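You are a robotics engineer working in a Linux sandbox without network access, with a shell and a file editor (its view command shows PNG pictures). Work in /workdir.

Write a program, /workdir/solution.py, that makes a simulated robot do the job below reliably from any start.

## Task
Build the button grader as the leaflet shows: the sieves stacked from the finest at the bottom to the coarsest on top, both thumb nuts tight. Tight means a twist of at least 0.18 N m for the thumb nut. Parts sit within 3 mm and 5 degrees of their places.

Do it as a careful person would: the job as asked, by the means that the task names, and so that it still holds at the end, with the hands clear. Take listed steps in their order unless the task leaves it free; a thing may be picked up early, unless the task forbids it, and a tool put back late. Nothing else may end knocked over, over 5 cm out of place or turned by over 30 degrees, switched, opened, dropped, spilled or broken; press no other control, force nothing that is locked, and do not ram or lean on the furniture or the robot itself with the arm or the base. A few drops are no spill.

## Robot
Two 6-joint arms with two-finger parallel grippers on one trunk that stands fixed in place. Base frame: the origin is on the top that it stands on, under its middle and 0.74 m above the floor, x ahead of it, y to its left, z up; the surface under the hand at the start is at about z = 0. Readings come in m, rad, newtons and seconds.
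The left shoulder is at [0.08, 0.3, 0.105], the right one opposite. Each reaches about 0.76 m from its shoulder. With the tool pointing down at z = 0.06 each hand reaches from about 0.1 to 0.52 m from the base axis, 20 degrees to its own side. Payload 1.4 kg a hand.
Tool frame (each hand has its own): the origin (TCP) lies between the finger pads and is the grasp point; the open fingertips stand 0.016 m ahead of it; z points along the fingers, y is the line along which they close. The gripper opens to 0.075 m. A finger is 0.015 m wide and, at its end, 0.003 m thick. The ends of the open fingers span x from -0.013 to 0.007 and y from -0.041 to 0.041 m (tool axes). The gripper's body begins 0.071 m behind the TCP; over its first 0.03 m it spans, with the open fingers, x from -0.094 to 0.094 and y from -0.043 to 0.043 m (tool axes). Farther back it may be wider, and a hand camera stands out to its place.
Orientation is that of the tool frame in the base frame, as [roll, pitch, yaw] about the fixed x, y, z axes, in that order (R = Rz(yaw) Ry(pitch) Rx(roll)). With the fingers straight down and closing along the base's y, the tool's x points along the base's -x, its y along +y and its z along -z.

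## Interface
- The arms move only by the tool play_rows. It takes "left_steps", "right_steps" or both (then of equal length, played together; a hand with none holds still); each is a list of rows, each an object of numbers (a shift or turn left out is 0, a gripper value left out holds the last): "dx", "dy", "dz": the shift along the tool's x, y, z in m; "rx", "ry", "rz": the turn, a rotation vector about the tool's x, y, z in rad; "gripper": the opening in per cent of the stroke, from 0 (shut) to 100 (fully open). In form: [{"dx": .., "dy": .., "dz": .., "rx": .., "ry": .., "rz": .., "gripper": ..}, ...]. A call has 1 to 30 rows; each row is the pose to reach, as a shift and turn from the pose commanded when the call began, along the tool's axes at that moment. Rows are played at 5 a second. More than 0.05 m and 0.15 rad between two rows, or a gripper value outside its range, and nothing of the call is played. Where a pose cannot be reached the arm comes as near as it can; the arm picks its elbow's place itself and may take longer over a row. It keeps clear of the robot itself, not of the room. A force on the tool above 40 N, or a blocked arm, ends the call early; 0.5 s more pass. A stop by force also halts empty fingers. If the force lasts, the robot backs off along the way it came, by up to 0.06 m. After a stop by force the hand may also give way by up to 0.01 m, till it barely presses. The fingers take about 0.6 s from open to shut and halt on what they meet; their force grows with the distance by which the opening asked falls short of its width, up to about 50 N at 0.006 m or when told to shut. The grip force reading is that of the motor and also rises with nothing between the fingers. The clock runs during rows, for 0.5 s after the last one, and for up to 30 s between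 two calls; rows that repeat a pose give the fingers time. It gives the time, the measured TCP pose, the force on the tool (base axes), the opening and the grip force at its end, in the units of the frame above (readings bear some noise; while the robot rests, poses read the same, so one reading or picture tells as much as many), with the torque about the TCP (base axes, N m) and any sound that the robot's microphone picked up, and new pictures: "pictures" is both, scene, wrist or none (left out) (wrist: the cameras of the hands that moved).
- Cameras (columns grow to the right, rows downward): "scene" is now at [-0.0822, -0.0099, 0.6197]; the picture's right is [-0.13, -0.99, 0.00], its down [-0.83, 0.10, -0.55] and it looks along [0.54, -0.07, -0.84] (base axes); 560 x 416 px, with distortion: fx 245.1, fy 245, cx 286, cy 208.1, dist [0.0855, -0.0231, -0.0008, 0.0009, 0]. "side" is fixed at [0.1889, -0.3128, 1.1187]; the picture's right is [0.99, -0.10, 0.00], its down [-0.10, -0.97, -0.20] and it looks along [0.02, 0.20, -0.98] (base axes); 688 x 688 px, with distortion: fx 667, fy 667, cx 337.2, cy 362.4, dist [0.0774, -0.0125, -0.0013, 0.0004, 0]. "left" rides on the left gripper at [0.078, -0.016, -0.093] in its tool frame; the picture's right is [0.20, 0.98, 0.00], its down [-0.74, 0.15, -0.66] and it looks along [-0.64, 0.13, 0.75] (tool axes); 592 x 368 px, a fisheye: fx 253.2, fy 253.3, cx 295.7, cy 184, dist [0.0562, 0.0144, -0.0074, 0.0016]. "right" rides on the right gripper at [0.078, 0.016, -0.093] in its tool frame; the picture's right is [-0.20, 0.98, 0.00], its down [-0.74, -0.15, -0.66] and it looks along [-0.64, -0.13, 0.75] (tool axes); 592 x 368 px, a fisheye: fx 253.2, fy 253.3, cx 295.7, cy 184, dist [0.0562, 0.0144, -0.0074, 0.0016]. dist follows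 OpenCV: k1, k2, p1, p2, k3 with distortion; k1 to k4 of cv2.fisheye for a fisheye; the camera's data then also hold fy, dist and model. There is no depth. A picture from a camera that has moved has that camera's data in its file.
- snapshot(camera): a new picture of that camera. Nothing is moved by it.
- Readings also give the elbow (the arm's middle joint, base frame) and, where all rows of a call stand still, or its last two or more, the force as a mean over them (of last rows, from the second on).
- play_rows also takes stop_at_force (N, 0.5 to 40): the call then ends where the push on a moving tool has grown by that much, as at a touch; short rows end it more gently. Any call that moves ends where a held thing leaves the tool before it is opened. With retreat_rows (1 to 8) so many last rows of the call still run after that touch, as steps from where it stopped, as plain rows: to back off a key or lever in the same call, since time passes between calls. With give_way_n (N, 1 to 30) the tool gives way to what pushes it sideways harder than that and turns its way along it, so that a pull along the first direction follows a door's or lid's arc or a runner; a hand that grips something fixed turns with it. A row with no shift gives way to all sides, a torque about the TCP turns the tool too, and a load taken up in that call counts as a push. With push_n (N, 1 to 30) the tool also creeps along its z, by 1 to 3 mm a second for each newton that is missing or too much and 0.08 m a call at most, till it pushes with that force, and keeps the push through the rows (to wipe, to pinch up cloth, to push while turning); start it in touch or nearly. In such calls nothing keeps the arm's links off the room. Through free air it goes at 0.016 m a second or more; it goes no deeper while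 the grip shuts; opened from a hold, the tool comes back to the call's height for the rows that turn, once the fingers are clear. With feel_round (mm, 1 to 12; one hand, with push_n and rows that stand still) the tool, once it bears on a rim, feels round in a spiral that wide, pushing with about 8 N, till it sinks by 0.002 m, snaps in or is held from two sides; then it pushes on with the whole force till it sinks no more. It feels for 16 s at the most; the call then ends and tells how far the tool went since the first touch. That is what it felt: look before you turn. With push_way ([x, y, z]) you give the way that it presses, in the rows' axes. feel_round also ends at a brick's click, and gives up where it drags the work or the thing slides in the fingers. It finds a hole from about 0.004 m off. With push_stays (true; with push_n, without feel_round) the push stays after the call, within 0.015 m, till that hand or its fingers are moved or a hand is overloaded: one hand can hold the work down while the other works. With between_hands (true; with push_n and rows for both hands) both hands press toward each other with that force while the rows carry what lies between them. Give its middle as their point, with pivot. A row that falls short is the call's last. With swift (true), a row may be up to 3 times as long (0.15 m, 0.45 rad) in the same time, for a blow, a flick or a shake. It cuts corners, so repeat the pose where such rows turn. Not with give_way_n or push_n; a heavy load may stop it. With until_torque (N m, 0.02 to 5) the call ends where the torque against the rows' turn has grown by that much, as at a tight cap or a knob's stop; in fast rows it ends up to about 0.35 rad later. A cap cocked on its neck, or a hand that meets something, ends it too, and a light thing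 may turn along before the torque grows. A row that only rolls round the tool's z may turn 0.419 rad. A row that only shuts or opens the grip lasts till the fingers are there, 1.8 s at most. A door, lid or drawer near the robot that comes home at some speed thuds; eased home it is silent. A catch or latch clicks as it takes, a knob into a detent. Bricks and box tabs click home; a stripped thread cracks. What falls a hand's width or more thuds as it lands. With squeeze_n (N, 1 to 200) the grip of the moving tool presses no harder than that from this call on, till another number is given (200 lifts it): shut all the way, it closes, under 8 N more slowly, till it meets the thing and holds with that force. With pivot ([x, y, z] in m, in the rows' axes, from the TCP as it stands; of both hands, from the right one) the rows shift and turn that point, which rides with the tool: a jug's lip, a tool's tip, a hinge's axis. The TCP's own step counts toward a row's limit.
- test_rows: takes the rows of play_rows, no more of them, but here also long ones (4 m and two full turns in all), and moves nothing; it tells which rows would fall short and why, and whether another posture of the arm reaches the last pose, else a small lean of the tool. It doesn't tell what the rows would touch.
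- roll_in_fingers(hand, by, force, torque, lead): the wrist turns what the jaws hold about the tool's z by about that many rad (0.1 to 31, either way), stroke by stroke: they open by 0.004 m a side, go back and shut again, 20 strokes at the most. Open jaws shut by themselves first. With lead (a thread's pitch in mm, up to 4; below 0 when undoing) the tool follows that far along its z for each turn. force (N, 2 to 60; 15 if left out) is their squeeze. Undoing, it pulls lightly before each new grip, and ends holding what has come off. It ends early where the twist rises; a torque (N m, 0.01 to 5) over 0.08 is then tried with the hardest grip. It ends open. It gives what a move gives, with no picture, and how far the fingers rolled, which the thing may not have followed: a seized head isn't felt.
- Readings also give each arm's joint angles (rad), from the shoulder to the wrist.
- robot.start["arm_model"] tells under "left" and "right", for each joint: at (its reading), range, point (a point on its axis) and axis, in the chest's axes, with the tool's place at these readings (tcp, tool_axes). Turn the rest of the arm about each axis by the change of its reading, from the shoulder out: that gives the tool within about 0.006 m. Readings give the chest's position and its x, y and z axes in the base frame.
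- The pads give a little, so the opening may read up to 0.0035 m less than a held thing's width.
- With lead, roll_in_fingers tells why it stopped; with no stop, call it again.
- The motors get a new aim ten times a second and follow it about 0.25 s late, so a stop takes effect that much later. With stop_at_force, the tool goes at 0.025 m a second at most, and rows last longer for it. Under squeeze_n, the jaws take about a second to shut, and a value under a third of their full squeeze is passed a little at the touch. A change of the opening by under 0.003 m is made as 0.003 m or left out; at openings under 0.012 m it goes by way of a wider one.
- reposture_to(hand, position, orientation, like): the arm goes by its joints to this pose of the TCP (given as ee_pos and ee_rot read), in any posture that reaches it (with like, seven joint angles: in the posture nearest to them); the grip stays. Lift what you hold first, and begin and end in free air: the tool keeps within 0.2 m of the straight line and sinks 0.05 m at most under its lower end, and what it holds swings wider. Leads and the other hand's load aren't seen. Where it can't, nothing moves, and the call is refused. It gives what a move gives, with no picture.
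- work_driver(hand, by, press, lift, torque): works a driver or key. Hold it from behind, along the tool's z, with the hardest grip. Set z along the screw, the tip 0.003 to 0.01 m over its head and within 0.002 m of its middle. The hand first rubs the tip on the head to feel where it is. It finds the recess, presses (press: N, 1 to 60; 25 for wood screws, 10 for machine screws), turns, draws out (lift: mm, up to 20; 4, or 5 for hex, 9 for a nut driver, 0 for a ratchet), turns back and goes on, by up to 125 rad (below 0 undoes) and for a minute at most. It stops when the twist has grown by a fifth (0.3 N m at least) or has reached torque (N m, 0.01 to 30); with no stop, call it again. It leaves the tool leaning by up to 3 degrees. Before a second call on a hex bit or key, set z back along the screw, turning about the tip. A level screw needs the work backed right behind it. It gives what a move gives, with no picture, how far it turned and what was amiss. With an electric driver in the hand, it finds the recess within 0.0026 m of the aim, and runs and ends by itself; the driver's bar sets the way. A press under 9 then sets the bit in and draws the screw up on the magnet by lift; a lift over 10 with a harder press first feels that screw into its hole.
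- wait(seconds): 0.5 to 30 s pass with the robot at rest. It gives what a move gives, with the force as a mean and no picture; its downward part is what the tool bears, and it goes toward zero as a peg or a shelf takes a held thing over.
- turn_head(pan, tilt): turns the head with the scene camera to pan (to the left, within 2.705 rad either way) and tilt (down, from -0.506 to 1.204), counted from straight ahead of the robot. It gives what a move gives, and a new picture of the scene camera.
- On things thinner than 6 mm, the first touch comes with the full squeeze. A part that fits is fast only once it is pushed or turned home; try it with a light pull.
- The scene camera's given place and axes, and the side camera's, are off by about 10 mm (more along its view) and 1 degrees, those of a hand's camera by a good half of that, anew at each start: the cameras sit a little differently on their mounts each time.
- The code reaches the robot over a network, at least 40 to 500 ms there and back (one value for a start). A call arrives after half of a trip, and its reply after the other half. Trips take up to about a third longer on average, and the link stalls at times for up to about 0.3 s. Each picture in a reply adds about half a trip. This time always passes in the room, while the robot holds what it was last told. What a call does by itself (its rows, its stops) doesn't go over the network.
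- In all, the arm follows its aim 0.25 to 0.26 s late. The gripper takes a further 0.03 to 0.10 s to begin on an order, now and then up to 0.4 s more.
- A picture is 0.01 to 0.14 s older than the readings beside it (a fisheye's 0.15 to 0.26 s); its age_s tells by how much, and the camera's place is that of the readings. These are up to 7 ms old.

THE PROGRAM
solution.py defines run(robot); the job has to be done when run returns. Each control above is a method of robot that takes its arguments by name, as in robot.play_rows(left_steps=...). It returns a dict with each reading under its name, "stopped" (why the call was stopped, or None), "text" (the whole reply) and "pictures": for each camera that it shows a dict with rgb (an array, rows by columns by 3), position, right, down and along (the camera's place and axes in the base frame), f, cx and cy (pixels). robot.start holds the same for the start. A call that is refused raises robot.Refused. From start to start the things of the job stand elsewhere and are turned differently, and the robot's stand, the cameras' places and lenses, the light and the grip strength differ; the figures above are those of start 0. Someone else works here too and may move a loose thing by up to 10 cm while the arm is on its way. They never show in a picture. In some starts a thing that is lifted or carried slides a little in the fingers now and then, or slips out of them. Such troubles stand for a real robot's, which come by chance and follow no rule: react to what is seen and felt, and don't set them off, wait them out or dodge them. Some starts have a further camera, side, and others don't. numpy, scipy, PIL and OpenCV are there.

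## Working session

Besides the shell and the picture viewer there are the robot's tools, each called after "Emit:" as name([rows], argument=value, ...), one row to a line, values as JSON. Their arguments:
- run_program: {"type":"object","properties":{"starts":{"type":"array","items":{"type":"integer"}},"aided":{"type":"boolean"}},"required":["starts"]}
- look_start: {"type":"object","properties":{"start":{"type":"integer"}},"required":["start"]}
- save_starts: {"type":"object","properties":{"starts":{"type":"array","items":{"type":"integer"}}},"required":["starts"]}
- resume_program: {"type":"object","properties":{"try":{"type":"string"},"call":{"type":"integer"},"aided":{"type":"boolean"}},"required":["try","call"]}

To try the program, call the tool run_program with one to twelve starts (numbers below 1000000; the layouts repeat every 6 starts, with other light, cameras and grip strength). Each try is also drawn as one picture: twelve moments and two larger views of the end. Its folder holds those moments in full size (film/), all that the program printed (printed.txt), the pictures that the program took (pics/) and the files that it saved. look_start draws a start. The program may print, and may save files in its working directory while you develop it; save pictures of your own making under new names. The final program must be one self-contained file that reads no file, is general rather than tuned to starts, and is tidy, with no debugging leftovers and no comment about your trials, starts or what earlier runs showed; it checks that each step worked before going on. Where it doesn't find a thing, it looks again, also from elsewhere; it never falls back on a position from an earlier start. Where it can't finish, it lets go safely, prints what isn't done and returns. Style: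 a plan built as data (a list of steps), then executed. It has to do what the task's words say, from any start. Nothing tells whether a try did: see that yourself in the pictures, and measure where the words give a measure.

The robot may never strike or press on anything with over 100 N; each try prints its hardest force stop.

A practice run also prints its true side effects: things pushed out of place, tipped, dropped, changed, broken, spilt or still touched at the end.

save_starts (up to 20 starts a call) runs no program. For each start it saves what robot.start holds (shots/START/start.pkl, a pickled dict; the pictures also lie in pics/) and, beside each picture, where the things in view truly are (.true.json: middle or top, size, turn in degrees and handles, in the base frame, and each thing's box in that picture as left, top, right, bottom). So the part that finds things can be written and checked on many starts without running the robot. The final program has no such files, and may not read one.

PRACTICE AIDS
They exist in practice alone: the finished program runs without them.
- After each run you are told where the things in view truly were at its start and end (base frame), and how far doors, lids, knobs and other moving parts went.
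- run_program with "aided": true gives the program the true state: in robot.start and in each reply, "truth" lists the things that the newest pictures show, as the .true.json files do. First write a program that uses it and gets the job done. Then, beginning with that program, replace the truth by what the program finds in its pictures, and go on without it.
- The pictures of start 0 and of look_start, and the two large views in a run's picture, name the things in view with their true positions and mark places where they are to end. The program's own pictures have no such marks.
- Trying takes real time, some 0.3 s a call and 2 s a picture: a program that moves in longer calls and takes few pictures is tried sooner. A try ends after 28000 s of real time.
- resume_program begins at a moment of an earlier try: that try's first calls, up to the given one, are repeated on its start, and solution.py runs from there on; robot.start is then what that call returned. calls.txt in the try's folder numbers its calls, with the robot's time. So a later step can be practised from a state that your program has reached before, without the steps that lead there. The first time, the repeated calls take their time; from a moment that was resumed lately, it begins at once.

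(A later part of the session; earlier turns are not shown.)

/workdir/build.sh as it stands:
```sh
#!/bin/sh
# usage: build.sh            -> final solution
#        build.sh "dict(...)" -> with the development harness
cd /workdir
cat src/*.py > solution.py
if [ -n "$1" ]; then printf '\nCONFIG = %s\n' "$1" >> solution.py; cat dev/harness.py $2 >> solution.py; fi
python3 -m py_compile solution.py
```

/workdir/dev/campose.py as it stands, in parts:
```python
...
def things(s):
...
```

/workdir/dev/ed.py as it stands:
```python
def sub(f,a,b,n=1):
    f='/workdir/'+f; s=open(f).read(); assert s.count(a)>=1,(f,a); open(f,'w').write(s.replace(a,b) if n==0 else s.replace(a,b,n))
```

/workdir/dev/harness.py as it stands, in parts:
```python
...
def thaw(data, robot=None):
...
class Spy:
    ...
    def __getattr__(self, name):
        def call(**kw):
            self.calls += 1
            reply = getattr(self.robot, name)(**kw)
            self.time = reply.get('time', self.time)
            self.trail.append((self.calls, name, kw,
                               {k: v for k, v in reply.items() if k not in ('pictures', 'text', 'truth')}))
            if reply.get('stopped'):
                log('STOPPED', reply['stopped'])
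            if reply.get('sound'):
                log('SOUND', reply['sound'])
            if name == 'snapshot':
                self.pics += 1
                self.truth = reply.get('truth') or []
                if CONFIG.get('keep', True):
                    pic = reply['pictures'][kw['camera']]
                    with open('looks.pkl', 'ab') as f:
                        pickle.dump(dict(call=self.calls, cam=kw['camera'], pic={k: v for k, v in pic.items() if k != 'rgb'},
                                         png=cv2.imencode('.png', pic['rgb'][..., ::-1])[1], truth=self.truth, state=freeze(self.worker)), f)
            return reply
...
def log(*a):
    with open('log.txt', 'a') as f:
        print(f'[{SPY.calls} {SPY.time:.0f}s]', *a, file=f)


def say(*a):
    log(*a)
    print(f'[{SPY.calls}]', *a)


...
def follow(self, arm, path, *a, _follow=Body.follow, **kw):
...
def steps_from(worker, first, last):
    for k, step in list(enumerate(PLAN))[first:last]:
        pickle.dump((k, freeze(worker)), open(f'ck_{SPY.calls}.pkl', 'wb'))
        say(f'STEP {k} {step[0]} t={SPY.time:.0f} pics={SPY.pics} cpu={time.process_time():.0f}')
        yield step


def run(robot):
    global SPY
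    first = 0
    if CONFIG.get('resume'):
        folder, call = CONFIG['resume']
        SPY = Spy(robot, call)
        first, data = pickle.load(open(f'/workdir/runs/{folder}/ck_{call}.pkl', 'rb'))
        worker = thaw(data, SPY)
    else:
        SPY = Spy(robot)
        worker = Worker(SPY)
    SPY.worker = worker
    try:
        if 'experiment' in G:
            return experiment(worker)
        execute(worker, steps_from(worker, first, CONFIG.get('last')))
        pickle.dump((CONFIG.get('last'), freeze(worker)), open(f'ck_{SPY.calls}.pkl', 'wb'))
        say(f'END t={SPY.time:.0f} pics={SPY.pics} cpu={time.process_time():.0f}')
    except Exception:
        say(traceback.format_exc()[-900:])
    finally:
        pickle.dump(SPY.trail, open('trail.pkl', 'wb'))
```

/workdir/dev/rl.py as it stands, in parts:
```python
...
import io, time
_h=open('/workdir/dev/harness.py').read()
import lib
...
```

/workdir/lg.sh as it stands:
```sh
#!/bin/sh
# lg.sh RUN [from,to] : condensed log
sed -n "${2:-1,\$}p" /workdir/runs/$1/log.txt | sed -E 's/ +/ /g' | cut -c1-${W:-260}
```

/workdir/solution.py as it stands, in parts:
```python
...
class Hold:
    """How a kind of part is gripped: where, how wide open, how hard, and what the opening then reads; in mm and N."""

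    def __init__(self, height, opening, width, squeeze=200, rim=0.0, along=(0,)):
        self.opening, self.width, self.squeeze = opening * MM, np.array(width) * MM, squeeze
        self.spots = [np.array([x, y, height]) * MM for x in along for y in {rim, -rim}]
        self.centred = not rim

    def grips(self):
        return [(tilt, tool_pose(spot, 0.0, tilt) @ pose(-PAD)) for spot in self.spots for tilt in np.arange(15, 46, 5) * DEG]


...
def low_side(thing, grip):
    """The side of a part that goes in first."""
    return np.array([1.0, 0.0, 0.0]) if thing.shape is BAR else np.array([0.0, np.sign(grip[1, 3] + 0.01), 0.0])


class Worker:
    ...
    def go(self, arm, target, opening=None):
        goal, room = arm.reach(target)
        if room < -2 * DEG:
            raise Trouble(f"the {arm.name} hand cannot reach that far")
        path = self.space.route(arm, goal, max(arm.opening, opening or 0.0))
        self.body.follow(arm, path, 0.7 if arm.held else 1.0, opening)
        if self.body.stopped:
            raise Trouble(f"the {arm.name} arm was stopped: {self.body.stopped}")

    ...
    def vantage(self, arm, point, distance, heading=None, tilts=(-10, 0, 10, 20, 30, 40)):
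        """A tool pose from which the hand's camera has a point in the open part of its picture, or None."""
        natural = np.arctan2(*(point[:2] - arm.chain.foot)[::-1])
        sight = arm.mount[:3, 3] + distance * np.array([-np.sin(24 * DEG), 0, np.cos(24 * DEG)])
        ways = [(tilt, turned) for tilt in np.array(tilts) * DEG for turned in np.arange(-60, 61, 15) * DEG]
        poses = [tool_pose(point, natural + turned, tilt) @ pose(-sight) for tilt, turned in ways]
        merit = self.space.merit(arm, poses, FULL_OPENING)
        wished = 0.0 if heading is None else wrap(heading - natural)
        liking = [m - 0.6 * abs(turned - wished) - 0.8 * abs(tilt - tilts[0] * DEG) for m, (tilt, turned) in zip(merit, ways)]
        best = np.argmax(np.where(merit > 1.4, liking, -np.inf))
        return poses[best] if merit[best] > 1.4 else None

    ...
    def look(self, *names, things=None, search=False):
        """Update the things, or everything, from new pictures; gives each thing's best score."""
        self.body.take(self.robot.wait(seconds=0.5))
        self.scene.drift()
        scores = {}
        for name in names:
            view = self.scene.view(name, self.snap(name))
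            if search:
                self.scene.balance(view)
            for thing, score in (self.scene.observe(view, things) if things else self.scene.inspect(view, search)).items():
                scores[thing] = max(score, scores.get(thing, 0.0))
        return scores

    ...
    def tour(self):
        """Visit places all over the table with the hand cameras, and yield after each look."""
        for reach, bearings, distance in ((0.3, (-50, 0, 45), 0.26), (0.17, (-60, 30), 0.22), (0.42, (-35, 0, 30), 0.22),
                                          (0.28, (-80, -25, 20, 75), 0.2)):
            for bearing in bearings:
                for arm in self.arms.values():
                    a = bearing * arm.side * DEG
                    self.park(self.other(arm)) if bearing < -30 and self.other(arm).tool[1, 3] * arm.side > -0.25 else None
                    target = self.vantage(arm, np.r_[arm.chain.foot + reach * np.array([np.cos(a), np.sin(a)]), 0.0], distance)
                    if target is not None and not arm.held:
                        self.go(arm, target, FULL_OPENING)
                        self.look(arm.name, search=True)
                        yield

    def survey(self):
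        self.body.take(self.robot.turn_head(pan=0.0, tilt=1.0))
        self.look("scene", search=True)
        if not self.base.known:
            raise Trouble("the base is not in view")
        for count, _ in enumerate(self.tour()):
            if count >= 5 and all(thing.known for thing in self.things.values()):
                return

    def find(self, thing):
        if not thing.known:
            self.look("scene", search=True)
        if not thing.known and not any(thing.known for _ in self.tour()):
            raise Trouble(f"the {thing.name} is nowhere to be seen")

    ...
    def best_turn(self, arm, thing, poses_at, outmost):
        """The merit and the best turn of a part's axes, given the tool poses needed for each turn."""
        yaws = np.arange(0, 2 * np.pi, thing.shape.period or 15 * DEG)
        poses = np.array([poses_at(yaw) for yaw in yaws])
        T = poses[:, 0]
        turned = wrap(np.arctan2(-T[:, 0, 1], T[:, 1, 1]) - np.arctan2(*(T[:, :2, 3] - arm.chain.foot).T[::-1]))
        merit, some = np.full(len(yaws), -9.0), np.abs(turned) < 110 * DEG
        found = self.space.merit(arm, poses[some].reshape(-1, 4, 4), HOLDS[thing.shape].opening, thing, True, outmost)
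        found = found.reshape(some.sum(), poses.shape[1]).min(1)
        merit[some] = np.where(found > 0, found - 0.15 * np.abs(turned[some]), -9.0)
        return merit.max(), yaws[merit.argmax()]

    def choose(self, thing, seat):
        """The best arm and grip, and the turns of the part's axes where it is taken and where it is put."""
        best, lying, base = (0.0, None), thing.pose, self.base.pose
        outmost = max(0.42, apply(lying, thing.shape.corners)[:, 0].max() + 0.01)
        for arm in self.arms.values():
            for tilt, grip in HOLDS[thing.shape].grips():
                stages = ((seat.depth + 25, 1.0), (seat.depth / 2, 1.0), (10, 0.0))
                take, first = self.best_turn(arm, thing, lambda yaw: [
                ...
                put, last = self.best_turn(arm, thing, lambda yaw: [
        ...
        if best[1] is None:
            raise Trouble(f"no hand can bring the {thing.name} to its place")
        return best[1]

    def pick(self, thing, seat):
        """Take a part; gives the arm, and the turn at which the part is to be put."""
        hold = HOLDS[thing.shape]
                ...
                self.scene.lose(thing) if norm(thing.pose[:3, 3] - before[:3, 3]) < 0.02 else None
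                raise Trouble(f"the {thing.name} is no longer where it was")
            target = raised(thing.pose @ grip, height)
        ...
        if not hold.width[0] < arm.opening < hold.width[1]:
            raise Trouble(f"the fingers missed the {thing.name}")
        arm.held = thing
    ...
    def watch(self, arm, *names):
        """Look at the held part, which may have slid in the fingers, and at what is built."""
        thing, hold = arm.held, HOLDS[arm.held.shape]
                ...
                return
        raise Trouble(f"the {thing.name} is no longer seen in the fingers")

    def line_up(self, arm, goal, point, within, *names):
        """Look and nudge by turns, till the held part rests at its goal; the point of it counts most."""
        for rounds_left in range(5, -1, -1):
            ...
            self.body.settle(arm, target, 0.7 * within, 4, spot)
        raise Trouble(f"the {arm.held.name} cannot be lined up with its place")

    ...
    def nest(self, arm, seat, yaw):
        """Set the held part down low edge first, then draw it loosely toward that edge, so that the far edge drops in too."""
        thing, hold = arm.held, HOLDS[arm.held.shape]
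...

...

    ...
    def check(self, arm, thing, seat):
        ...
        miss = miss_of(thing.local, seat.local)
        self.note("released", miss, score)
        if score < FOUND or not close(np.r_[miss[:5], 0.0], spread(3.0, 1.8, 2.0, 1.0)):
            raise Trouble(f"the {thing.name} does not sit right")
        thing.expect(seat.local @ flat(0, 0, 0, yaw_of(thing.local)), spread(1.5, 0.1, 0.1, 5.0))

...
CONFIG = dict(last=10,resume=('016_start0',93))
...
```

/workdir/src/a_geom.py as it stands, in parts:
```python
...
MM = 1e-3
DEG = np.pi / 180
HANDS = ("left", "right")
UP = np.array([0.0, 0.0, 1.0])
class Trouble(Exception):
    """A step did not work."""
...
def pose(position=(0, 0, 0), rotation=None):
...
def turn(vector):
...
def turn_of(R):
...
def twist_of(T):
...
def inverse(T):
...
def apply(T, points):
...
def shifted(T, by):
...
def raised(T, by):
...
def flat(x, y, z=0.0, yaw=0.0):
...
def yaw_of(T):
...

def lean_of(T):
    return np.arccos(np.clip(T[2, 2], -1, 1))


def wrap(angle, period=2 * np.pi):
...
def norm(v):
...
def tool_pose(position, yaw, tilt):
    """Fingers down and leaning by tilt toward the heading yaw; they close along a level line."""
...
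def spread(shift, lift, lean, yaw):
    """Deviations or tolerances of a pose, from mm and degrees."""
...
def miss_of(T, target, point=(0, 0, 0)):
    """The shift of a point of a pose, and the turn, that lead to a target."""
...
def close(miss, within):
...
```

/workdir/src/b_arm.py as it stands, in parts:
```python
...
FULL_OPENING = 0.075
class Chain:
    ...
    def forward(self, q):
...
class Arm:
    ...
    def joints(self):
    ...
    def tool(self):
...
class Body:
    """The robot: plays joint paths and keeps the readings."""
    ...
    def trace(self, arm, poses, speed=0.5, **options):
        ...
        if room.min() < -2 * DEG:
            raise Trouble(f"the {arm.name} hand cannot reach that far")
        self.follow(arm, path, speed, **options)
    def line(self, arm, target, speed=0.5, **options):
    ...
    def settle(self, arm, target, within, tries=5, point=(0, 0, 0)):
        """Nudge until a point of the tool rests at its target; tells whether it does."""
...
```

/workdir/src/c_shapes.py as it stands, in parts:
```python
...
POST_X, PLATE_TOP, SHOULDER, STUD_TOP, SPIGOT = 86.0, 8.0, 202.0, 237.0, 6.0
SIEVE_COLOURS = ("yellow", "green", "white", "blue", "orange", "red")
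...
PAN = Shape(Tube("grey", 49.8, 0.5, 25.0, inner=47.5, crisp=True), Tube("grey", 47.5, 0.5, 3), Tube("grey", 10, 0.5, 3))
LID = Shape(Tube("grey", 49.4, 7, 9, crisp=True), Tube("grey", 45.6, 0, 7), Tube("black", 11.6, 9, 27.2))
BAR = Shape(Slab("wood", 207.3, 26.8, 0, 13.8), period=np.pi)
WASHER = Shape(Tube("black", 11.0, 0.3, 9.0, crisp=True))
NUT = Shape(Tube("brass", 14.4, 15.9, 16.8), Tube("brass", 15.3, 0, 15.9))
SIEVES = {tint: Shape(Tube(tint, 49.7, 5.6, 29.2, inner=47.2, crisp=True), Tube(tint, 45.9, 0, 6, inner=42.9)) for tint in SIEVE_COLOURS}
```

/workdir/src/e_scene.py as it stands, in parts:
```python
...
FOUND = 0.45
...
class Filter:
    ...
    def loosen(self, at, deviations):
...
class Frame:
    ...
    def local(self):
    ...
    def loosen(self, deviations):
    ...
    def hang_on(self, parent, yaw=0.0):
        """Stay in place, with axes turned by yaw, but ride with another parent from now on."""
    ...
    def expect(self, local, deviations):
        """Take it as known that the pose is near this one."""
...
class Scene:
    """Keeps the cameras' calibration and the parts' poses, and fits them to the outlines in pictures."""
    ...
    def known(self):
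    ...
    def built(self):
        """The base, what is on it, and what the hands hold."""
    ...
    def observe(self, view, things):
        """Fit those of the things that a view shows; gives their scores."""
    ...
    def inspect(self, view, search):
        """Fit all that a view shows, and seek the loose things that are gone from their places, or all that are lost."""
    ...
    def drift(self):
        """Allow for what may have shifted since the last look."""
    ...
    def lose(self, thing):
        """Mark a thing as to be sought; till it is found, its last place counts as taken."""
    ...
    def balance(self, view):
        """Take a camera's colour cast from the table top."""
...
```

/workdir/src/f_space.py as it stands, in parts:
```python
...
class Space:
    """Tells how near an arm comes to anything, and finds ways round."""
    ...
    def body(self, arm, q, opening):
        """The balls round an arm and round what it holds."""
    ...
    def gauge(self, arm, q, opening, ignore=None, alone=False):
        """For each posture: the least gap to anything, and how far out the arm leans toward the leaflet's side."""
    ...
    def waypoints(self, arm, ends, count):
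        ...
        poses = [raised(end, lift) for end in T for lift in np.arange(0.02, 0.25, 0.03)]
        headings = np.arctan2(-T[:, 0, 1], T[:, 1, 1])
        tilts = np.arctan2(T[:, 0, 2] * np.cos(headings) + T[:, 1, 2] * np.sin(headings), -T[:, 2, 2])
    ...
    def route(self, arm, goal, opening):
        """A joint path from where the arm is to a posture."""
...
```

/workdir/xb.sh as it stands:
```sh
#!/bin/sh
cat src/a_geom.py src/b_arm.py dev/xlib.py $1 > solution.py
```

```bash
cd /workdir; cat > src/g_work.py <<'E'
# ---------------------------------------------------------------- the work

PAD = np.array([-0.5, 0.0, 12.0]) * MM
HOVER = 60 * MM
LEAFLET_SIDE = 0.42
TIGHT = 0.3


class Hold:
    """How a kind of part is gripped: where, how wide open, how hard, and what the opening then reads; in mm and N."""

    def __init__(self, height, opening, width, squeeze=200, rim=0.0, along=(0,)):
        self.opening, self.width, self.squeeze = opening * MM, np.array(width) * MM, squeeze
        self.spots = [np.array([x, y, height]) * MM for x in along for y in {rim, -rim}]
        self.centred = not rim

    def grips(self):
        return [(tilt, tool_pose(spot, 0.0, tilt) @ pose(-PAD)) for spot in self.spots for tilt in np.arange(15, 51, 5) * DEG]

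    def fits(self, opening):
        return self.width[0] < opening < self.width[1]


HOLDS = {PAN: Hold(15, 24, (1.5, 9), rim=48.5), LID: Hold(18, 46, (19, 28)), BAR: Hold(8.5, 50, (23, 31), along=(0, -20, -40)),
         WASHER: Hold(7.5, 44, (17, 26), squeeze=12), NUT: Hold(9.5, 52, (27, 35)),
         **{shape: Hold(19, 24, (1.5, 9), rim=48.5) for shape in SIEVES.values()}}


class Seat:
    """Where a part belongs on the base and how it goes in; in mm and degrees.

    It slides in by depth. Its edge that leads lies so far from its middle; it leans toward that edge and is drawn back from it.
    A part that is screwed on is turned by sweep."""

    def __init__(self, height, depth, edge=0.0, lean=0.0, back=0.0, sweep=0.0, x=0.0):
        self.local = flat(x * MM, 0.0, height * MM)
        self.depth, self.edge, self.lean, self.back, self.sweep = depth, edge * MM, lean, back, sweep * DEG

    def at(self, yaw, way, height=0.0, share=1.0):
        """The part with its leading edge at a height in mm, and with a share of its lean."""
        edge = self.edge * way
        lean = turn(share * self.lean * DEG * np.cross(UP, way))
        return self.local @ flat(0, 0, 0, yaw) @ pose(edge + (height * UP - share * self.back * way) * MM, lean) @ pose(-edge)

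    def stages(self, yaw, way):
        return [self.at(yaw, way, self.depth + 25), self.at(yaw - self.sweep / 2, way, max(0, self.depth - 10)),
                self.at(yaw - self.sweep, way, 0.0, 0.0)]


def low_side(thing, grip):
    """The side of a part that goes in first."""
    return np.array([1.0, 0.0, 0.0]) if thing.shape is BAR else np.array([0.0, np.sign(grip[1, 3] + 0.01), 0.0])


class Worker:
    def __init__(self, robot):
        self.robot, self.body = robot, Body(robot)
        self.arms = self.body.arms
        self.scene = Scene(self.arms)
        self.space = Space(self.scene)
        self.things, self.base = self.scene.things, self.scene.base
        self.body.on_move = self.scene.moved
        self.homes = {}
        self.failures = 0

    # ---- moving

    def other(self, arm):
        return self.arms[HANDS[1 - HANDS.index(arm.name)]]

    def go(self, arm, target, opening=None):
        goal, room = arm.reach(target)
        if room < -2 * DEG:
            raise Trouble(f"the {arm.name} hand cannot reach that far")
        path = self.space.route(arm, goal, max(arm.opening, opening or 0.0))
        self.body.follow(arm, path, 0.7 if arm.held else 1.0, opening)
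        if self.body.stopped:
            raise Trouble(f"the {arm.name} arm was stopped: {self.body.stopped}")

    def park(self, arm):
        if np.abs(arm.joints - arm.rest).max() > 5 * DEG:
            self.go(arm, arm.chain.forward(arm.rest))

    def rise(self, arm, by):
        self.body.line(arm, raised(arm.tool, by))

    def vantage(self, arm, point, distance, across=None, tilts=(-10, 0, 10, 20, 30, 40)):
        """A tool pose from which the hand's camera has a point in the open part of its picture, or None.

        If a heading is given, the view runs across it as far as it can."""
        natural = np.arctan2(*(point[:2] - arm.chain.foot)[::-1])
        sight = arm.mount[:3, 3] + distance * np.array([-np.sin(24 * DEG), 0, np.cos(24 * DEG)])
        tilt, turned = np.array(list(itertools.product(tilts, range(-75, 76, 15)))).T * DEG
        poses = [tool_pose(point, natural + a, b) @ pose(-sight) for a, b in zip(turned, tilt)]
        merit = self.space.merit(arm, poses, FULL_OPENING)
        liking = merit - 0.8 * np.abs(tilt - tilt[0]) - (0.6 * np.abs(turned) if across is None else np.abs(np.cos(natural + turned - across)))
        best = np.argmax(np.where(merit > 1.4, liking, -np.inf))
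        return poses[best] if merit[best] > 1.4 else None

    # ---- looking

    def snap(self, name):
        return self.body.take(self.robot.snapshot(camera=name))["pictures"][name]

    def look(self, *names, things=None, search=False):
        """Update the things, or everything, from new pictures; gives each thing's best score."""
        self.body.take(self.robot.wait(seconds=0.5))
        self.scene.drift()
        scores = {}
        for name in names:
            view = self.scene.view(name, self.snap(name))
            if search:
                self.scene.balance(view)
            for thing, score in (self.scene.observe(view, things) if things else self.scene.inspect(view, search)).items():
                scores[thing] = max(score, scores.get(thing, 0.0))
        return scores

    def calibrate(self, name):
        arm = self.arms[name]
        self.body.line(arm, tool_pose(np.r_[arm.chain.foot + (0.3, 0), 0.3], 0.0, 45 * DEG), 1.0)
        for heading in (0.0, -0.3, 0.3, 0.6):
            self.go(arm, tool_pose(np.r_[arm.chain.foot + (0.34, 0), 0.36], heading * arm.side, 85 * DEG))
            supports = []
            for opening in (FULL_OPENING, 0.04):
                self.body.grip(arm, opening)
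                self.body.take(self.robot.wait(seconds=0.5))
                supports.append(self.scene.calibrate(name, self.snap(name)))
            self.note("fingers", *supports)
            if min(supports) > 0.8:
                return
        raise Trouble(f"the {name} camera does not show its fingers clearly")

    def tour(self):
        """Visit places all over the table with the hand cameras, and yield after each look."""
        for reach, bearings, distance in ((0.3, (-50, 0, 45), 0.26), (0.17, (-60, 30), 0.22), (0.42, (-35, 0, 30), 0.22),
                                          (0.28, (-80, -25, 20, 75), 0.2)):
            for bearing, arm in itertools.product(bearings, self.arms.values()):
                if bearing < -30 and self.other(arm).tool[1, 3] * arm.side > -0.25:
                    self.park(self.other(arm))
                a = bearing * arm.side * DEG
                target = self.vantage(arm, np.r_[arm.chain.foot + reach * np.array([np.cos(a), np.sin(a)]), 0.0], distance)
                if target is not None and not arm.held:
                    self.go(arm, target, FULL_OPENING)
                    self.look(arm.name, search=True)
                    yield

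    def survey(self):
        self.body.take(self.robot.turn_head(pan=0.0, tilt=1.0))
        self.look("scene", search=True)
        if not self.base.known:
            raise Trouble("the base is not in view")
        for count, _ in enumerate(self.tour()):
            if count >= 5 and all(thing.known for thing in self.things.values()):
                return

    def find(self, thing):
        if not thing.known:
            self.look("scene", search=True)
        if not thing.known and not any(thing.known for _ in self.tour()):
            raise Trouble(f"the {thing.name} is nowhere to be seen")

    def watch(self, arm, *names):
        """Look at the held part, which may have slid in the fingers, and at what is built."""
        thing = arm.held
        for doubt in (0.5, 3.0, 8.0):
            if not HOLDS[thing.shape].fits(arm.opening):
                break
            thing.loosen(spread(doubt, doubt, doubt, 0.0))
            if self.look(arm.name, *names, things=self.scene.built()).get(thing, 0.0) > FOUND:
                return
        raise Trouble(f"the {thing.name} is no longer seen in the fingers")

    def witness(self, arm, point):
        """Bring the other hand's camera to see a point of the base from the side; gives the cameras that then help."""
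        helper = self.other(arm)
        for distance in (0.2, 0.24, 0.29):
            target = self.vantage(helper, apply(self.base.pose, point), distance, heading_of(arm.tool), (45, 35, 55, 25, 65))
            if target is not None:
                self.go(helper, target, FULL_OPENING)
                return [helper.name]
        return ["scene"]

    # ---- taking

    def best_turn(self, arm, thing, poses_at, outmost):
        """The merit and the best turn of a part's axes, given the tool poses needed for each turn."""
        yaws = np.arange(0, 2 * np.pi, thing.shape.period or 15 * DEG)
        poses = np.array([poses_at(yaw) for yaw in yaws])
        T = poses[:, poses.shape[1] // 2]
        turned = wrap(heading_of(T) - np.arctan2(*(T[:, :2, 3] - arm.chain.foot).T[::-1]))
        merit, some = np.full(len(yaws), -9.0), np.abs(turned) < 110 * DEG
        found = self.space.merit(arm, poses[some].reshape(-1, 4, 4), HOLDS[thing.shape].opening, thing, True, outmost)
        found = found.reshape(some.sum(), poses.shape[1]).min(1)
        merit[some] = np.where(found > 0, found - 0.15 * np.abs(turned[some]), -9.0)
        merit += 0.05 * self.failures * self.space.random.normal(size=len(yaws))
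        return merit.max(), yaws[merit.argmax()]

    def choose(self, thing, seat):
        """The best arm and grip, and the turns of the part's axes where it is taken and where it is put."""
        best, lying, base = (0.0, None), thing.pose, self.base.pose
        outmost = max(LEAFLET_SIDE, apply(lying, thing.shape.corners)[:, 0].max() + 0.01)
        for arm in self.arms.values():
            for tilt, grip in HOLDS[thing.shape].grips():
                take, first = self.best_turn(arm, thing, lambda yaw: [
                    raised(lying @ flat(0, 0, 0, yaw) @ grip, lift) for lift in (0.0, HOVER)], outmost)
                put, last = self.best_turn(arm, thing, lambda yaw: [
                    base @ stage @ grip for stage in seat.stages(yaw, low_side(thing, grip))], outmost)
                worth = take + 1.5 * put - 0.5 * abs(tilt - 27 * DEG) - 4 * abs(grip[0, 3]) + 2 * arm.side * lying[1, 3]
                best = max(best, (worth, (arm, grip, first, last)), key=lambda b: b[0])
        if best[1] is None:
            raise Trouble(f"no hand can bring the {thing.name} to its place")
        self.note("chose", best[0], best[1][0].name, lean_of(best[1][1]) / DEG, twist_of(pose(best[1][1][:3, 3])))
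        return best[1]

    def confirm(self, arm, thing):
        """See that a part still lies where the hand is bound for."""
        before = thing.pose
        thing.loosen(spread(1.0, 0, 0, 0.5 * bool(thing.shape.period)))
        if self.look(arm.name).get(thing, 0.0) < FOUND:
            self.scene.lose(thing)
        if not thing.known or norm(thing.pose[:3, 3] - before[:3, 3]) > 0.02:
            raise Trouble(f"the {thing.name} is no longer where it was")

    def pick(self, thing, seat):
        """Take a part; gives the arm, and the turn at which the part is to be put."""
        hold = HOLDS[thing.shape]
        self.find(thing)
        arm, grip, yaw, final = self.choose(thing, seat)
        thing.hang_on(thing.parent, yaw)
        self.park(self.other(arm))
        self.go(arm, raised(thing.pose @ grip, HOVER), hold.opening)
        self.confirm(arm, thing)
        self.body.line(arm, raised(thing.pose @ grip, thing.shape.height - apply(grip, PAD)[2] + 14 * MM))
        self.confirm(arm, thing)
        self.body.line(arm, thing.pose @ grip)
        self.confirm(arm, thing)
        self.body.settle(arm, thing.pose @ grip, spread(1.0, 1.0, 1.2, 1.5), point=PAD)
        self.body.grip(arm, 0.0, hold.squeeze)
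        if not hold.fits(arm.opening):
            self.body.grip(arm, hold.opening)
            raise Trouble(f"the fingers missed the {thing.name}")
        if thing.parent is Ground:
            self.homes[thing] = flat(*thing.pose[:2, 3], 0.0, yaw_of(thing.pose))
        arm.held = thing
        thing.hang_on(self.scene.hands[arm.name])
        thing.loosen(spread(2.0, 0.7, 2.0, 1.5) if hold.centred else spread(4.0, 2.0, 2.5, 0.0))
        if hold.centred:
            square = inverse(grip)[:3, :3]
            lean = turn_of(square.T @ thing.local[:3, :3])[1]
            thing.expect(pose(thing.local[:3, 3] * (1, 0, 1), square @ turn((0, lean, 0))), np.array([1, 0.4 * MM, 1, 0.5 * DEG, 1, 0.3 * DEG]))
        self.rise(arm, HOVER)
        self.watch(arm)
        return arm, final

    # ---- placing

    def line_up(self, arm, goal, point, within, *names):
        """Look and nudge by turns, till the held part rests at its goal; the point of it counts most."""
        for rounds_left in range(6, -1, -1):
            self.watch(arm, *names)
            target, spot = goal() @ inverse(arm.held.local), apply(arm.held.local, point)
            miss = miss_of(arm.tool, target, spot)
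            self.note("hover", miss)
            if close(miss, within * (1 if rounds_left > 1 else 1.6)):
                return
            self.body.settle(arm, target, 0.7 * within, 4, spot)
        raise Trouble(f"the {arm.held.name} cannot be lined up with its place")

    def carry(self, arm, goal, speed=0.3, **options):
        """Move the held part straight to a pose."""
        self.body.line(arm, goal @ inverse(arm.held.local), speed, **options)

    def let_go(self, arm, opening):
        thing = arm.held
        self.body.grip(arm, opening)
        arm.held = None
        thing.hang_on(self.base)

    def nest(self, arm, seat, yaw):
        """Set the held part down low edge first, then draw it loosely toward that edge, so that the far edge drops in too."""
        thing, hold = arm.held, HOLDS[arm.held.shape]
        way = low_side(thing, inverse(thing.local))
        below = max((t for t in self.scene.known() if t.parent is self.base), key=lambda t: t.local[2, 3], default=None)

        def goal(height, share=1.0):
            off = np.zeros(3) if below is None else below.local[:3, 3] * (1, 1, 0)
            return self.base.pose @ shifted(seat.at(yaw, way, height, share), share * off)

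        self.go(arm, goal(seat.depth + 25) @ inverse(thing.local))
        self.watch(arm)
        self.carry(arm, goal(seat.depth + 4))
        self.line_up(arm, lambda: goal(seat.depth + 4), seat.edge * way, spread(1.0, 2.0, 1.5, 4.0))
        grip, spot = inverse(thing.local), apply(thing.local, seat.edge * way)
        self.carry(arm, goal(1.0), 0.15, free=False)
        self.note("down", miss_of(arm.tool, goal(1.0) @ grip, spot), arm.force)
        self.body.settle(arm, goal(0.5) @ grip, spread(1.2, 1.5, 2.0, 4.0), 2, spot)
        self.note("down", miss_of(arm.tool, goal(0.5) @ grip, spot), arm.force)
        self.let_go(arm, max(12.5 * MM, arm.opening + 6 * MM))
        self.look(arm.name, things=[self.base])
        home = goal(0.0, 0.0) @ grip
        self.body.line(arm, shifted(home, 6.5 * MM * goal(0.0, 0.0)[:3, :3] @ way), 0.15, free=False)
        self.note("drawn", miss_of(arm.tool, home, PAD), arm.force)
        self.body.settle(arm, home, spread(1.2, 2.0, 2.0, 4.0), 4, PAD)
        self.body.grip(arm, hold.opening - 4 * MM)
        thing.put(self.base, seat.at(yaw, way, 0.0, 0.0), spread(2.0, 2.0, 2.5, 0.0))
        self.rise(arm, 30 * MM)
        return []

    def check(self, thing, seat, *names):
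        self.base.loosen(spread(0.7, 0.0, 0.0, 0.3))
        score = self.look(*names, things=self.scene.built()).get(thing, 0.0)
        miss = miss_of(thing.local, seat.local)
        self.note("released", miss, score)
        if score < FOUND or not close(np.r_[miss[:5], 0.0], spread(3.0, 1.8, 2.0, 1.0)):
            raise Trouble(f"the {thing.name} does not sit right")
        thing.expect(seat.local @ flat(0, 0, 0, yaw_of(thing.local)), spread(1.5, 0.1, 0.1, 5.0))

    def install(self, name, seat, method):
        thing = self.things[name]
        arm, yaw = self.pick(thing, seat)
        self.check(thing, seat, arm.name, *method(self, arm, seat, yaw))

    # ---- when something has gone wrong

    def put_back(self, arm):
        """Set the held part down where it was taken from the table."""
        thing, hold = arm.held, HOLDS[arm.held.shape]
        grip = inverse(thing.local)
        upright = tool_pose(grip[:3, 3], heading_of(grip), np.clip(np.pi - lean_of(grip), 15 * DEG, 50 * DEG))
        sunk = apply(upright @ thing.local, thing.shape.corners)[:, 2].min()

        def spot(yaw, lift):
            return raised(self.homes[thing] @ flat(0, 0, 0, yaw) @ upright, lift - sunk)

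        yaw = self.best_turn(arm, thing, lambda yaw: [spot(yaw, 0.0), spot(yaw, HOVER)], Space.WALL_X)[1]
        self.park(self.other(arm))
        self.go(arm, spot(yaw, HOVER))
        self.body.line(arm, spot(yaw, -1.5 * MM), 0.3, free=False)
        self.body.grip(arm, hold.opening)
        arm.held = None
        thing.put(Ground, flat(*thing.pose[:2, 3], 0.0, yaw_of(thing.pose)), spread(4.0, 0.1, 0.1, 3.0 * bool(thing.shape.period)))
        self.rise(arm, HOVER)

    def recover(self):
        """Get both hands empty and clear."""
        for arm in self.arms.values():
            if arm.held and not HOLDS[arm.held.shape].fits(arm.opening):
                self.scene.lose(arm.held)
                arm.held = None
            if self.space.gauge(arm, arm.joints[None], arm.opening)[0][0] < Space.MARGIN / 2:
                self.rise(arm, 40 * MM)
            if arm.held:
                self.put_back(arm)

    def note(self, *what):
        pass


E
cat > src/h_plan.py <<'E'
# ---------------------------------------------------------------- the plan

TRIES = 7
PLAN = [
    ("calibrate the left camera", Worker.calibrate, "left"),
    ("calibrate the right camera", Worker.calibrate, "right"),
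    ("find the parts", Worker.survey),
    ("set the pan into the ring", Worker.install, "pan", Seat(8.7, 4, 50, 5, 1.5), Worker.nest),
    *((f"stack the {tint} sieve", Worker.install, tint, Seat(28.7 + 24 * k, SPIGOT, 45.7, 5, 1.5), Worker.nest)
      for k, tint in enumerate(SIEVE_COLOURS)),
    ("put the lid on", Worker.install, "lid", Seat(172.7, SPIGOT, 45.7, 5, 1.5), Worker.nest),
]


def attempt(worker, what, action, *arguments):
    """Carry out one step, with fresh tries where it goes wrong; tells whether it is done."""
    for worker.failures in range(TRIES):
        try:
            if worker.failures:
                worker.recover()
            action(worker, *arguments)
            return True
        except (Trouble, worker.robot.Refused) as trouble:
            print(f"Trying to {what}: {trouble}.")
    return False


def execute(worker, steps):
    for step in steps:
        if not attempt(worker, *step):
            return


def run(robot):
    execute(Worker(robot), PLAN)
E
cat > /tmp/e.py <<'E'
import sys; sys.path.insert(0,'/workdir/dev')
from ed import sub
sub('src/a_geom.py','''def lean_of(T):''','''def heading_of(T):
    """The way in which tool poses point, from the line along which their fingers close."""
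    return np.arctan2(-T[..., 0, 1], T[..., 1, 1])


def lean_of(T):''')
sub('src/b_arm.py','np.arctan2(-T[:, 0, 1], T[:, 1, 1])','heading_of(T)')
sub('src/f_space.py','np.arctan2(-T[:, 0, 1], T[:, 1, 1])','heading_of(T)')
sub('dev/harness.py','''        worker = thaw(data, SPY)
''','''        worker = thaw(data, SPY)
        first = CONFIG.get('first', first)
        for k, v in dict(homes={}, failures=0).items():
            worker.__dict__.setdefault(k, v)
''')
sub('dev/harness.py','''def say(*a):
    log(*a)
    print(f'[{SPY.calls}]', *a)
''','''def say(*a, _print=print):
    log(*a)
    _print(f'[{SPY.calls}]', *a)


_print, print = print, say
''')
sub('dev/harness.py',"        print(f'[{SPY.calls} {SPY.time:.0f}s]', *a, file=f)","        _print(f'[{SPY.calls} {SPY.time:.0f}s]', *a, file=f)")
sub('dev/harness.py',"        say(f'STEP {k}","        log(f'STEP {k}")
sub('dev/harness.py',"    SPY.worker = worker\n","    SPY.worker, SPY.t0 = worker, time.time()\n")
sub('dev/harness.py',"cpu={time.process_time():.0f}')","cpu={time.process_time():.0f} real={time.time() - SPY.t0:.0f}')",0)
E
python3 /tmp/e.py; ./build.sh "dict(first=4,resume=('016_start0',93))"
```

```text
(no output)
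```

Emit:
resume_program(try="016_start0", call=93, aided=true)

```text
start 0: the program ran to its end; ended at 945 s after 482 calls; force stops 0; side effects: none; picture: runs/018_start0/film.png
truly, at the start (base frame, m): grader base middle [0.27, -0.057, 0.118], turned -90.0 degrees; catch pan middle [0.182, -0.241, 0.013], turned -84.0 degrees; sieve middle [0.368, 0.26, 0.015], turned -117.0 degrees; sieve middle [0.212, -0.414, 0.015], turned -89.0 degrees; sieve middle [0.233, 0.13, 0.015], turned -99.0 degrees; sieve middle [0.381, -0.248, 0.015], turned -93.0 degrees; sieve middle [0.214, 0.289, 0.015], turned -74.0 degrees; sieve middle [0.368, 0.13, 0.015], turned -72.0 degrees; grader lid middle [0.383, -0.391, 0.014], turned -82.0 degrees; clamp bar middle [0.41, -0.058, 0.007], turned -95.0 degrees; rubber washer middle [0.391, 0.391, 0.005], turned -82.0 degrees; rubber washer middle [0.48, -0.417, 0.005], turned -75.0 degrees; thumb nut middle [0.273, 0.393, 0.009], turned -114.0 degrees; thumb nut middle [0.231, -0.505, 0.009], turned -110.0 degrees; leaflet middle [0.569, 0.242, 0.133], turned -88.0 degrees
truly, at the end (base frame, m): grader base middle [0.27, -0.057, 0.118], turned -90.0 degrees; catch pan middle [0.269, -0.056, 0.022], turned -28.0 degrees; sieve middle [0.269, -0.056, 0.044], turned -162.0 degrees; sieve middle [0.268, -0.056, 0.068], turned 19.0 degrees; sieve middle [0.267, -0.056, 0.092], turned -140.0 degrees; sieve middle [0.381, -0.248, 0.015], turned -93.0 degrees; sieve middle [0.214, 0.289, 0.015], turned -74.0 degrees; sieve middle [0.368, 0.13, 0.015], turned -72.0 degrees; grader lid middle [0.383, -0.391, 0.014], turned -82.0 degrees; clamp bar middle [0.41, -0.058, 0.007], turned -95.0 degrees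; rubber washer middle [0.391, 0.391, 0.005], turned -82.0 degrees; rubber washer middle [0.48, -0.417, 0.005], turned -75.0 degrees; thumb nut middle [0.273, 0.393, 0.009], turned -114.0 degrees; thumb nut middle [0.231, -0.505, 0.009], turned -110.0 degrees; leaflet middle [0.569, 0.242, 0.133], turned -88.0 degrees
[100] Trying to stack the yellow sieve: the yellow is no longer where it was.
[181] Trying to stack the green sieve: the green does not sit right.
[235] Trying to stack the green sieve: the green does not sit right.
[269] Trying to stack the green sieve: the green does not sit right.
[355] Trying to stack the white sieve: the white does not sit right.
[396] Trying to stack the white sieve: the white does not sit right.
[438] Trying to stack the white sieve: the white does not sit right.
[482] Trying to stack the white sieve: the white does not sit right.
[529] Trying to stack the white sieve: the white does not sit right.
[573] Trying to stack the white sieve: the white does not sit right.
[575] Trying to stack the white sieve: row 17 steps farther than a row can; nothing moved.
[575] END t=945 pics=106 cpu=49 real=1098
```

```bash
cd /workdir; ./lg.sh 018_start0 | grep -v " look " 
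```

```text
[93 0s] STEP 4 stack the yellow sieve t=0 pics=0 cpu=0 real=0
[93 0s] chose 5.11 left 155.0 [ -5.5 -48.5 29.7 0.0 0.0 0.0]
[100 178s] Trying to stack the yellow sieve: the yellow is no longer where it was.
[100 178s] chose 5.39 left 150.0 [ -6.4 -48.5 29.1 0.0 0.0 0.0]
[122 216s] hover [-0.1 0.3 0.0 -0.1 0.0 -0.2]
[123 218s] down [-0.2 0.5 0.2 0.0 0.2 0.2] [-0.2 -1.4 3.3]
[123 218s] down [-0.2 0.5 -0.3 0.0 0.2 0.2] [-0.2 -1.4 3.3]
[128 226s] drawn [ 1.1 4.6 -0.9 -0.0 1.0 -0.5] [ 1.8 -5.6 2.6]
[136 238s] released [ -0.0 -1.0 0.4 -1.2 -0.8 150.0] 0.7
[136 238s] STEP 5 stack the green sieve t=238 pics=10 cpu=7 real=105
[136 238s] chose 5.36 right 150.0 [-6.4 48.5 29.1 0.0 0.0 0.0]
[159 287s] hover [ 0.5 -2.8 4.5 -0.3 -0.1 -0.2]
[164 294s] hover [-0.3 -0.5 1.5 -0.1 0.7 -1.9]
[165 297s] down [-2.8 -1.1 1.9 0.5 0.3 -0.1] [0.0 0.4 2.6]
[167 300s] down [-1.5 -1.0 1.3 0.1 -0.2 1.4] [-0.8 -0.6 -1.4]
[172 308s] drawn [ 2.6 -1.5 2.4 0.9 0.7 0.7] [1.6 3.6 0.3]
[181 322s] released [ 1.7 1.3 -1.3 3.1 -2.0 30.0] 0.61
[181 322s] Trying to stack the green sieve: the green does not sit right.
[181 322s] chose 4.51 right 155.0 [-5.5 48.5 29.7 0.0 0.0 0.0]
[205 357s] hover [-1.2 -0.7 -0.9 -0.5 0.1 0.2]
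[209 363s] hover [ 1.0 0.7 0.2 -0.1 -0.2 -1.4]
[212 367s] hover [-0.8 -0.8 -0.4 -0.4 0.2 -1.9]
[215 370s] hover [ 0.8 1.3 0.0 -0.2 -0.5 -1.6]
[218 374s] hover [-0.5 -0.6 -0.9 -0.5 -0.3 -1.6]
[219 376s] down [-1.5 0.1 0.8 0.1 0.0 -0.4] [ 1.9 -1.1 3.3]
[221 380s] down [-1.1 -0.2 0.7 -0.3 -0.3 1.0] [ 0.3 1.3 -0.1]
[226 388s] drawn [ 3.4 -1.3 -0.4 -0.0 0.6 0.4] [-3.1 -3.1 -2.1]
[235 401s] released [ 1.8 0.3 -1.4 2.3 -2.9 15.0] 0.69
[235 401s] Trying to stack the green sieve: the green does not sit right.
[235 401s] chose 4.68 right 150.0 [-6.4 48.5 29.1 0.0 0.0 0.0]
[256 431s] hover [-0.5 -0.2 1.1 -0.2 -0.2 0.5]
[257 434s] down [-1.3 -1.1 -1.1 -0.4 0.1 0.3] [ 1.2 -0.8 3.7]
[258 435s] down [-1.0 -0.5 -0.3 -0.1 -0.1 0.3] [-0.6 -0.6 -1.4]
[263 443s] drawn [ 2.7 -2.3 -0.0 -0.0 0.4 0.4] [-1.9 -2.1 -3.5]
[269 452s] released [ 1.0 0.6 -1.6 2.1 -1.6 30.0] 0.63
[269 452s] Trying to stack the green sieve: the green does not sit right.
[269 452s] chose 4.75 left 145.0 [ -7.3 -48.5 28.5 0.0 0.0 0.0]
[293 495s] hover [-1.7 1.2 -4.3 0.3 0.4 0.1]
[297 500s] hover [ 0.8 -0.9 -0.2 -0.2 -0.7 -1.0]
[301 506s] hover [-0.5 0.5 -0.5 -0.0 -0.2 -0.5]
[302 508s] down [-0.3 -0.8 0.1 0.1 -0.0 -0.3] [-0.2 -1.7 3.1]
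[302 508s] down [-0.3 -0.8 -0.4 0.1 -0.0 -0.3] [-0.2 -1.7 3.1]
[307 516s] drawn [ 1.0 3.4 -0.7 0.0 0.9 -0.3] [ 0.2 -3.5 1.1]
[315 528s] released [ -1.0 -0.6 0.1 -1.6 0.3 150.0] 0.69
[315 528s] STEP 6 stack the white sieve t=528 pics=49 cpu=25 real=489
[315 528s] chose 4.84 left 155.0 [ -5.5 -48.5 29.7 0.0 0.0 0.0]
[336 562s] hover [-1.3 0.8 0.7 0.1 -0.0 -0.0]
[340 568s] hover [ 0.3 -0.8 1.5 -0.0 -0.6 -0.9]
[341 570s] down [ 0.1 -0.0 1.5 0.0 0.0 0.3] [ 1.6 -2.7 3.3]
[341 570s] down [ 0.1 -0.0 1.0 0.0 0.0 0.3] [ 1.6 -2.7 3.3]
[346 578s] drawn [ 1.9 2.3 -2.4 0.5 1.0 -0.3] [-3.0 5.5 -3.5]
[355 592s] released [ -0.3 1.8 -2.2 0.5 4.9 164.9] 0.75
[355 592s] Trying to stack the white sieve: the white does not sit right.
[355 592s] chose 4.5 right 155.0 [-5.5 48.5 29.7 0.0 0.0 0.0]
[377 632s] hover [-1.3 0.1 -0.8 0.4 0.3 -0.2]
[381 637s] hover [ 0.0 0.2 -0.7 0.3 -0.4 1.2]
[382 640s] down [ 0.0 0.4 0.6 0.2 -0.0 -0.0] [3.1 6.2 2.7]
[382 640s] down [ 0.0 0.4 0.1 0.2 -0.0 -0.0] [3.1 6.2 2.7]
[387 648s] drawn [ 5.5 0.1 0.2 0.2 0.7 -0.1] [-5.3 -4.1 -4.5]
[396 661s] released [-0.3 0.5 -2.2 3.1 0.8 15.0] 0.69
[396 661s] Trying to stack the white sieve: the white does not sit right.
[396 661s] chose 4.75 right 150.0 [-6.4 48.5 29.1 0.0 0.0 0.0]
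[421 698s] hover [ 1.1 -1.0 -0.9 -0.4 -0.5 0.1]
[424 701s] hover [ 0.1 -0.1 -0.6 0.1 0.0 -0.9]
[425 704s] down [-0.2 -0.7 -1.6 -0.3 0.1 0.2] [ 1.5 -0.5 3.6]
[427 707s] down [-0.3 -1.0 -2.3 -0.3 0.1 0.2] [ 0.1 -0.9 -0.9]
[432 715s] drawn [ 2.7 -2.6 -1.0 -0.1 0.4 0.5] [-1.9 -0.3 2.4]
[438 724s] released [ 0.5 -0.0 -1.6 1.4 1.7 30.0] 0.71
[438 724s] Trying to stack the white sieve: the white does not sit right.
[438 724s] chose 5.1 right 135.0 [-8.8 48.5 27.1 0.0 0.0 0.0]
[461 759s] hover [ 0.5 -1.4 -1.9 -0.1 -0.4 -0.2]
[465 764s] hover [ 0.4 -0.1 1.5 0.8 -0.4 -1.1]
[466 767s] down [-1.4 -1.6 -0.9 -0.2 0.9 -0.3] [5.3 3.3 3.1]
[468 771s] down [-0.8 -0.8 -0.7 0.0 0.7 -0.3] [1.7 0.4 0.5]
[473 779s] drawn [ 3.4 -0.6 1.4 0.4 1.4 0.2] [-4.5 -2.3 -3.6]
[482 793s] released [-0.9 1.2 -2.3 4.0 0.9 15.0] 0.75
[482 793s] Trying to stack the white sieve: the white does not sit right.
[482 793s] chose 5.02 right 135.0 [-8.8 48.5 27.1 0.0 0.0 0.0]
[505 826s] hover [ 0.8 -1.9 -1.0 -0.2 -0.2 -0.3]
[511 835s] hover [-1.5 -0.5 -1.1 0.0 0.2 -0.1]
[517 844s] hover [-0.1 0.4 0.1 -0.1 -0.7 0.8]
[518 846s] down [-0.8 -0.8 0.2 0.0 -0.1 0.8] [ 0.9 -0.6 3.9]
[518 846s] down [-0.8 -0.8 -0.3 0.0 -0.1 0.8] [ 0.9 -0.6 3.9]
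[523 855s] drawn [ 2.6 -1.4 0.5 0.6 0.7 0.4] [2.1 4.8 1.6]
[529 863s] released [ 0.3 1.1 -2.5 3.5 0.9 30.0] 0.6
[529 863s] Trying to stack the white sieve: the white does not sit right.
[529 863s] chose 5.28 left 155.0 [ -5.5 -48.5 29.7 0.0 0.0 0.0]
[555 909s] hover [ 2.0 -1.1 6.3 -0.9 -0.2 -0.1]
[561 918s] hover [-0.9 0.1 0.1 -0.1 1.0 1.0]
[562 921s] down [-0.7 -0.6 0.2 0.2 0.3 -0.1] [-0.5 -1.4 3.7]
[562 921s] down [-0.7 -0.6 -0.3 0.2 0.3 -0.1] [-0.5 -1.4 3.7]
[567 929s] drawn [ 3.9 3.1 -2.0 0.6 0.8 -0.4] [-3.4 6.4 -3.7]
[573 937s] released [ -1.4 -1.9 0.8 -1.8 -1.1 165.0] 0.76
[573 937s] Trying to stack the white sieve: the white does not sit right.
[573 937s] chose 5.95 right 150.0 [-6.4 48.5 29.1 0.0 0.0 0.0]
[575 945s] Trying to stack the white sieve: row 17 steps farther than a row can; nothing moved.
[575 945s] END t=945 pics=106 cpu=49 real=1098
```

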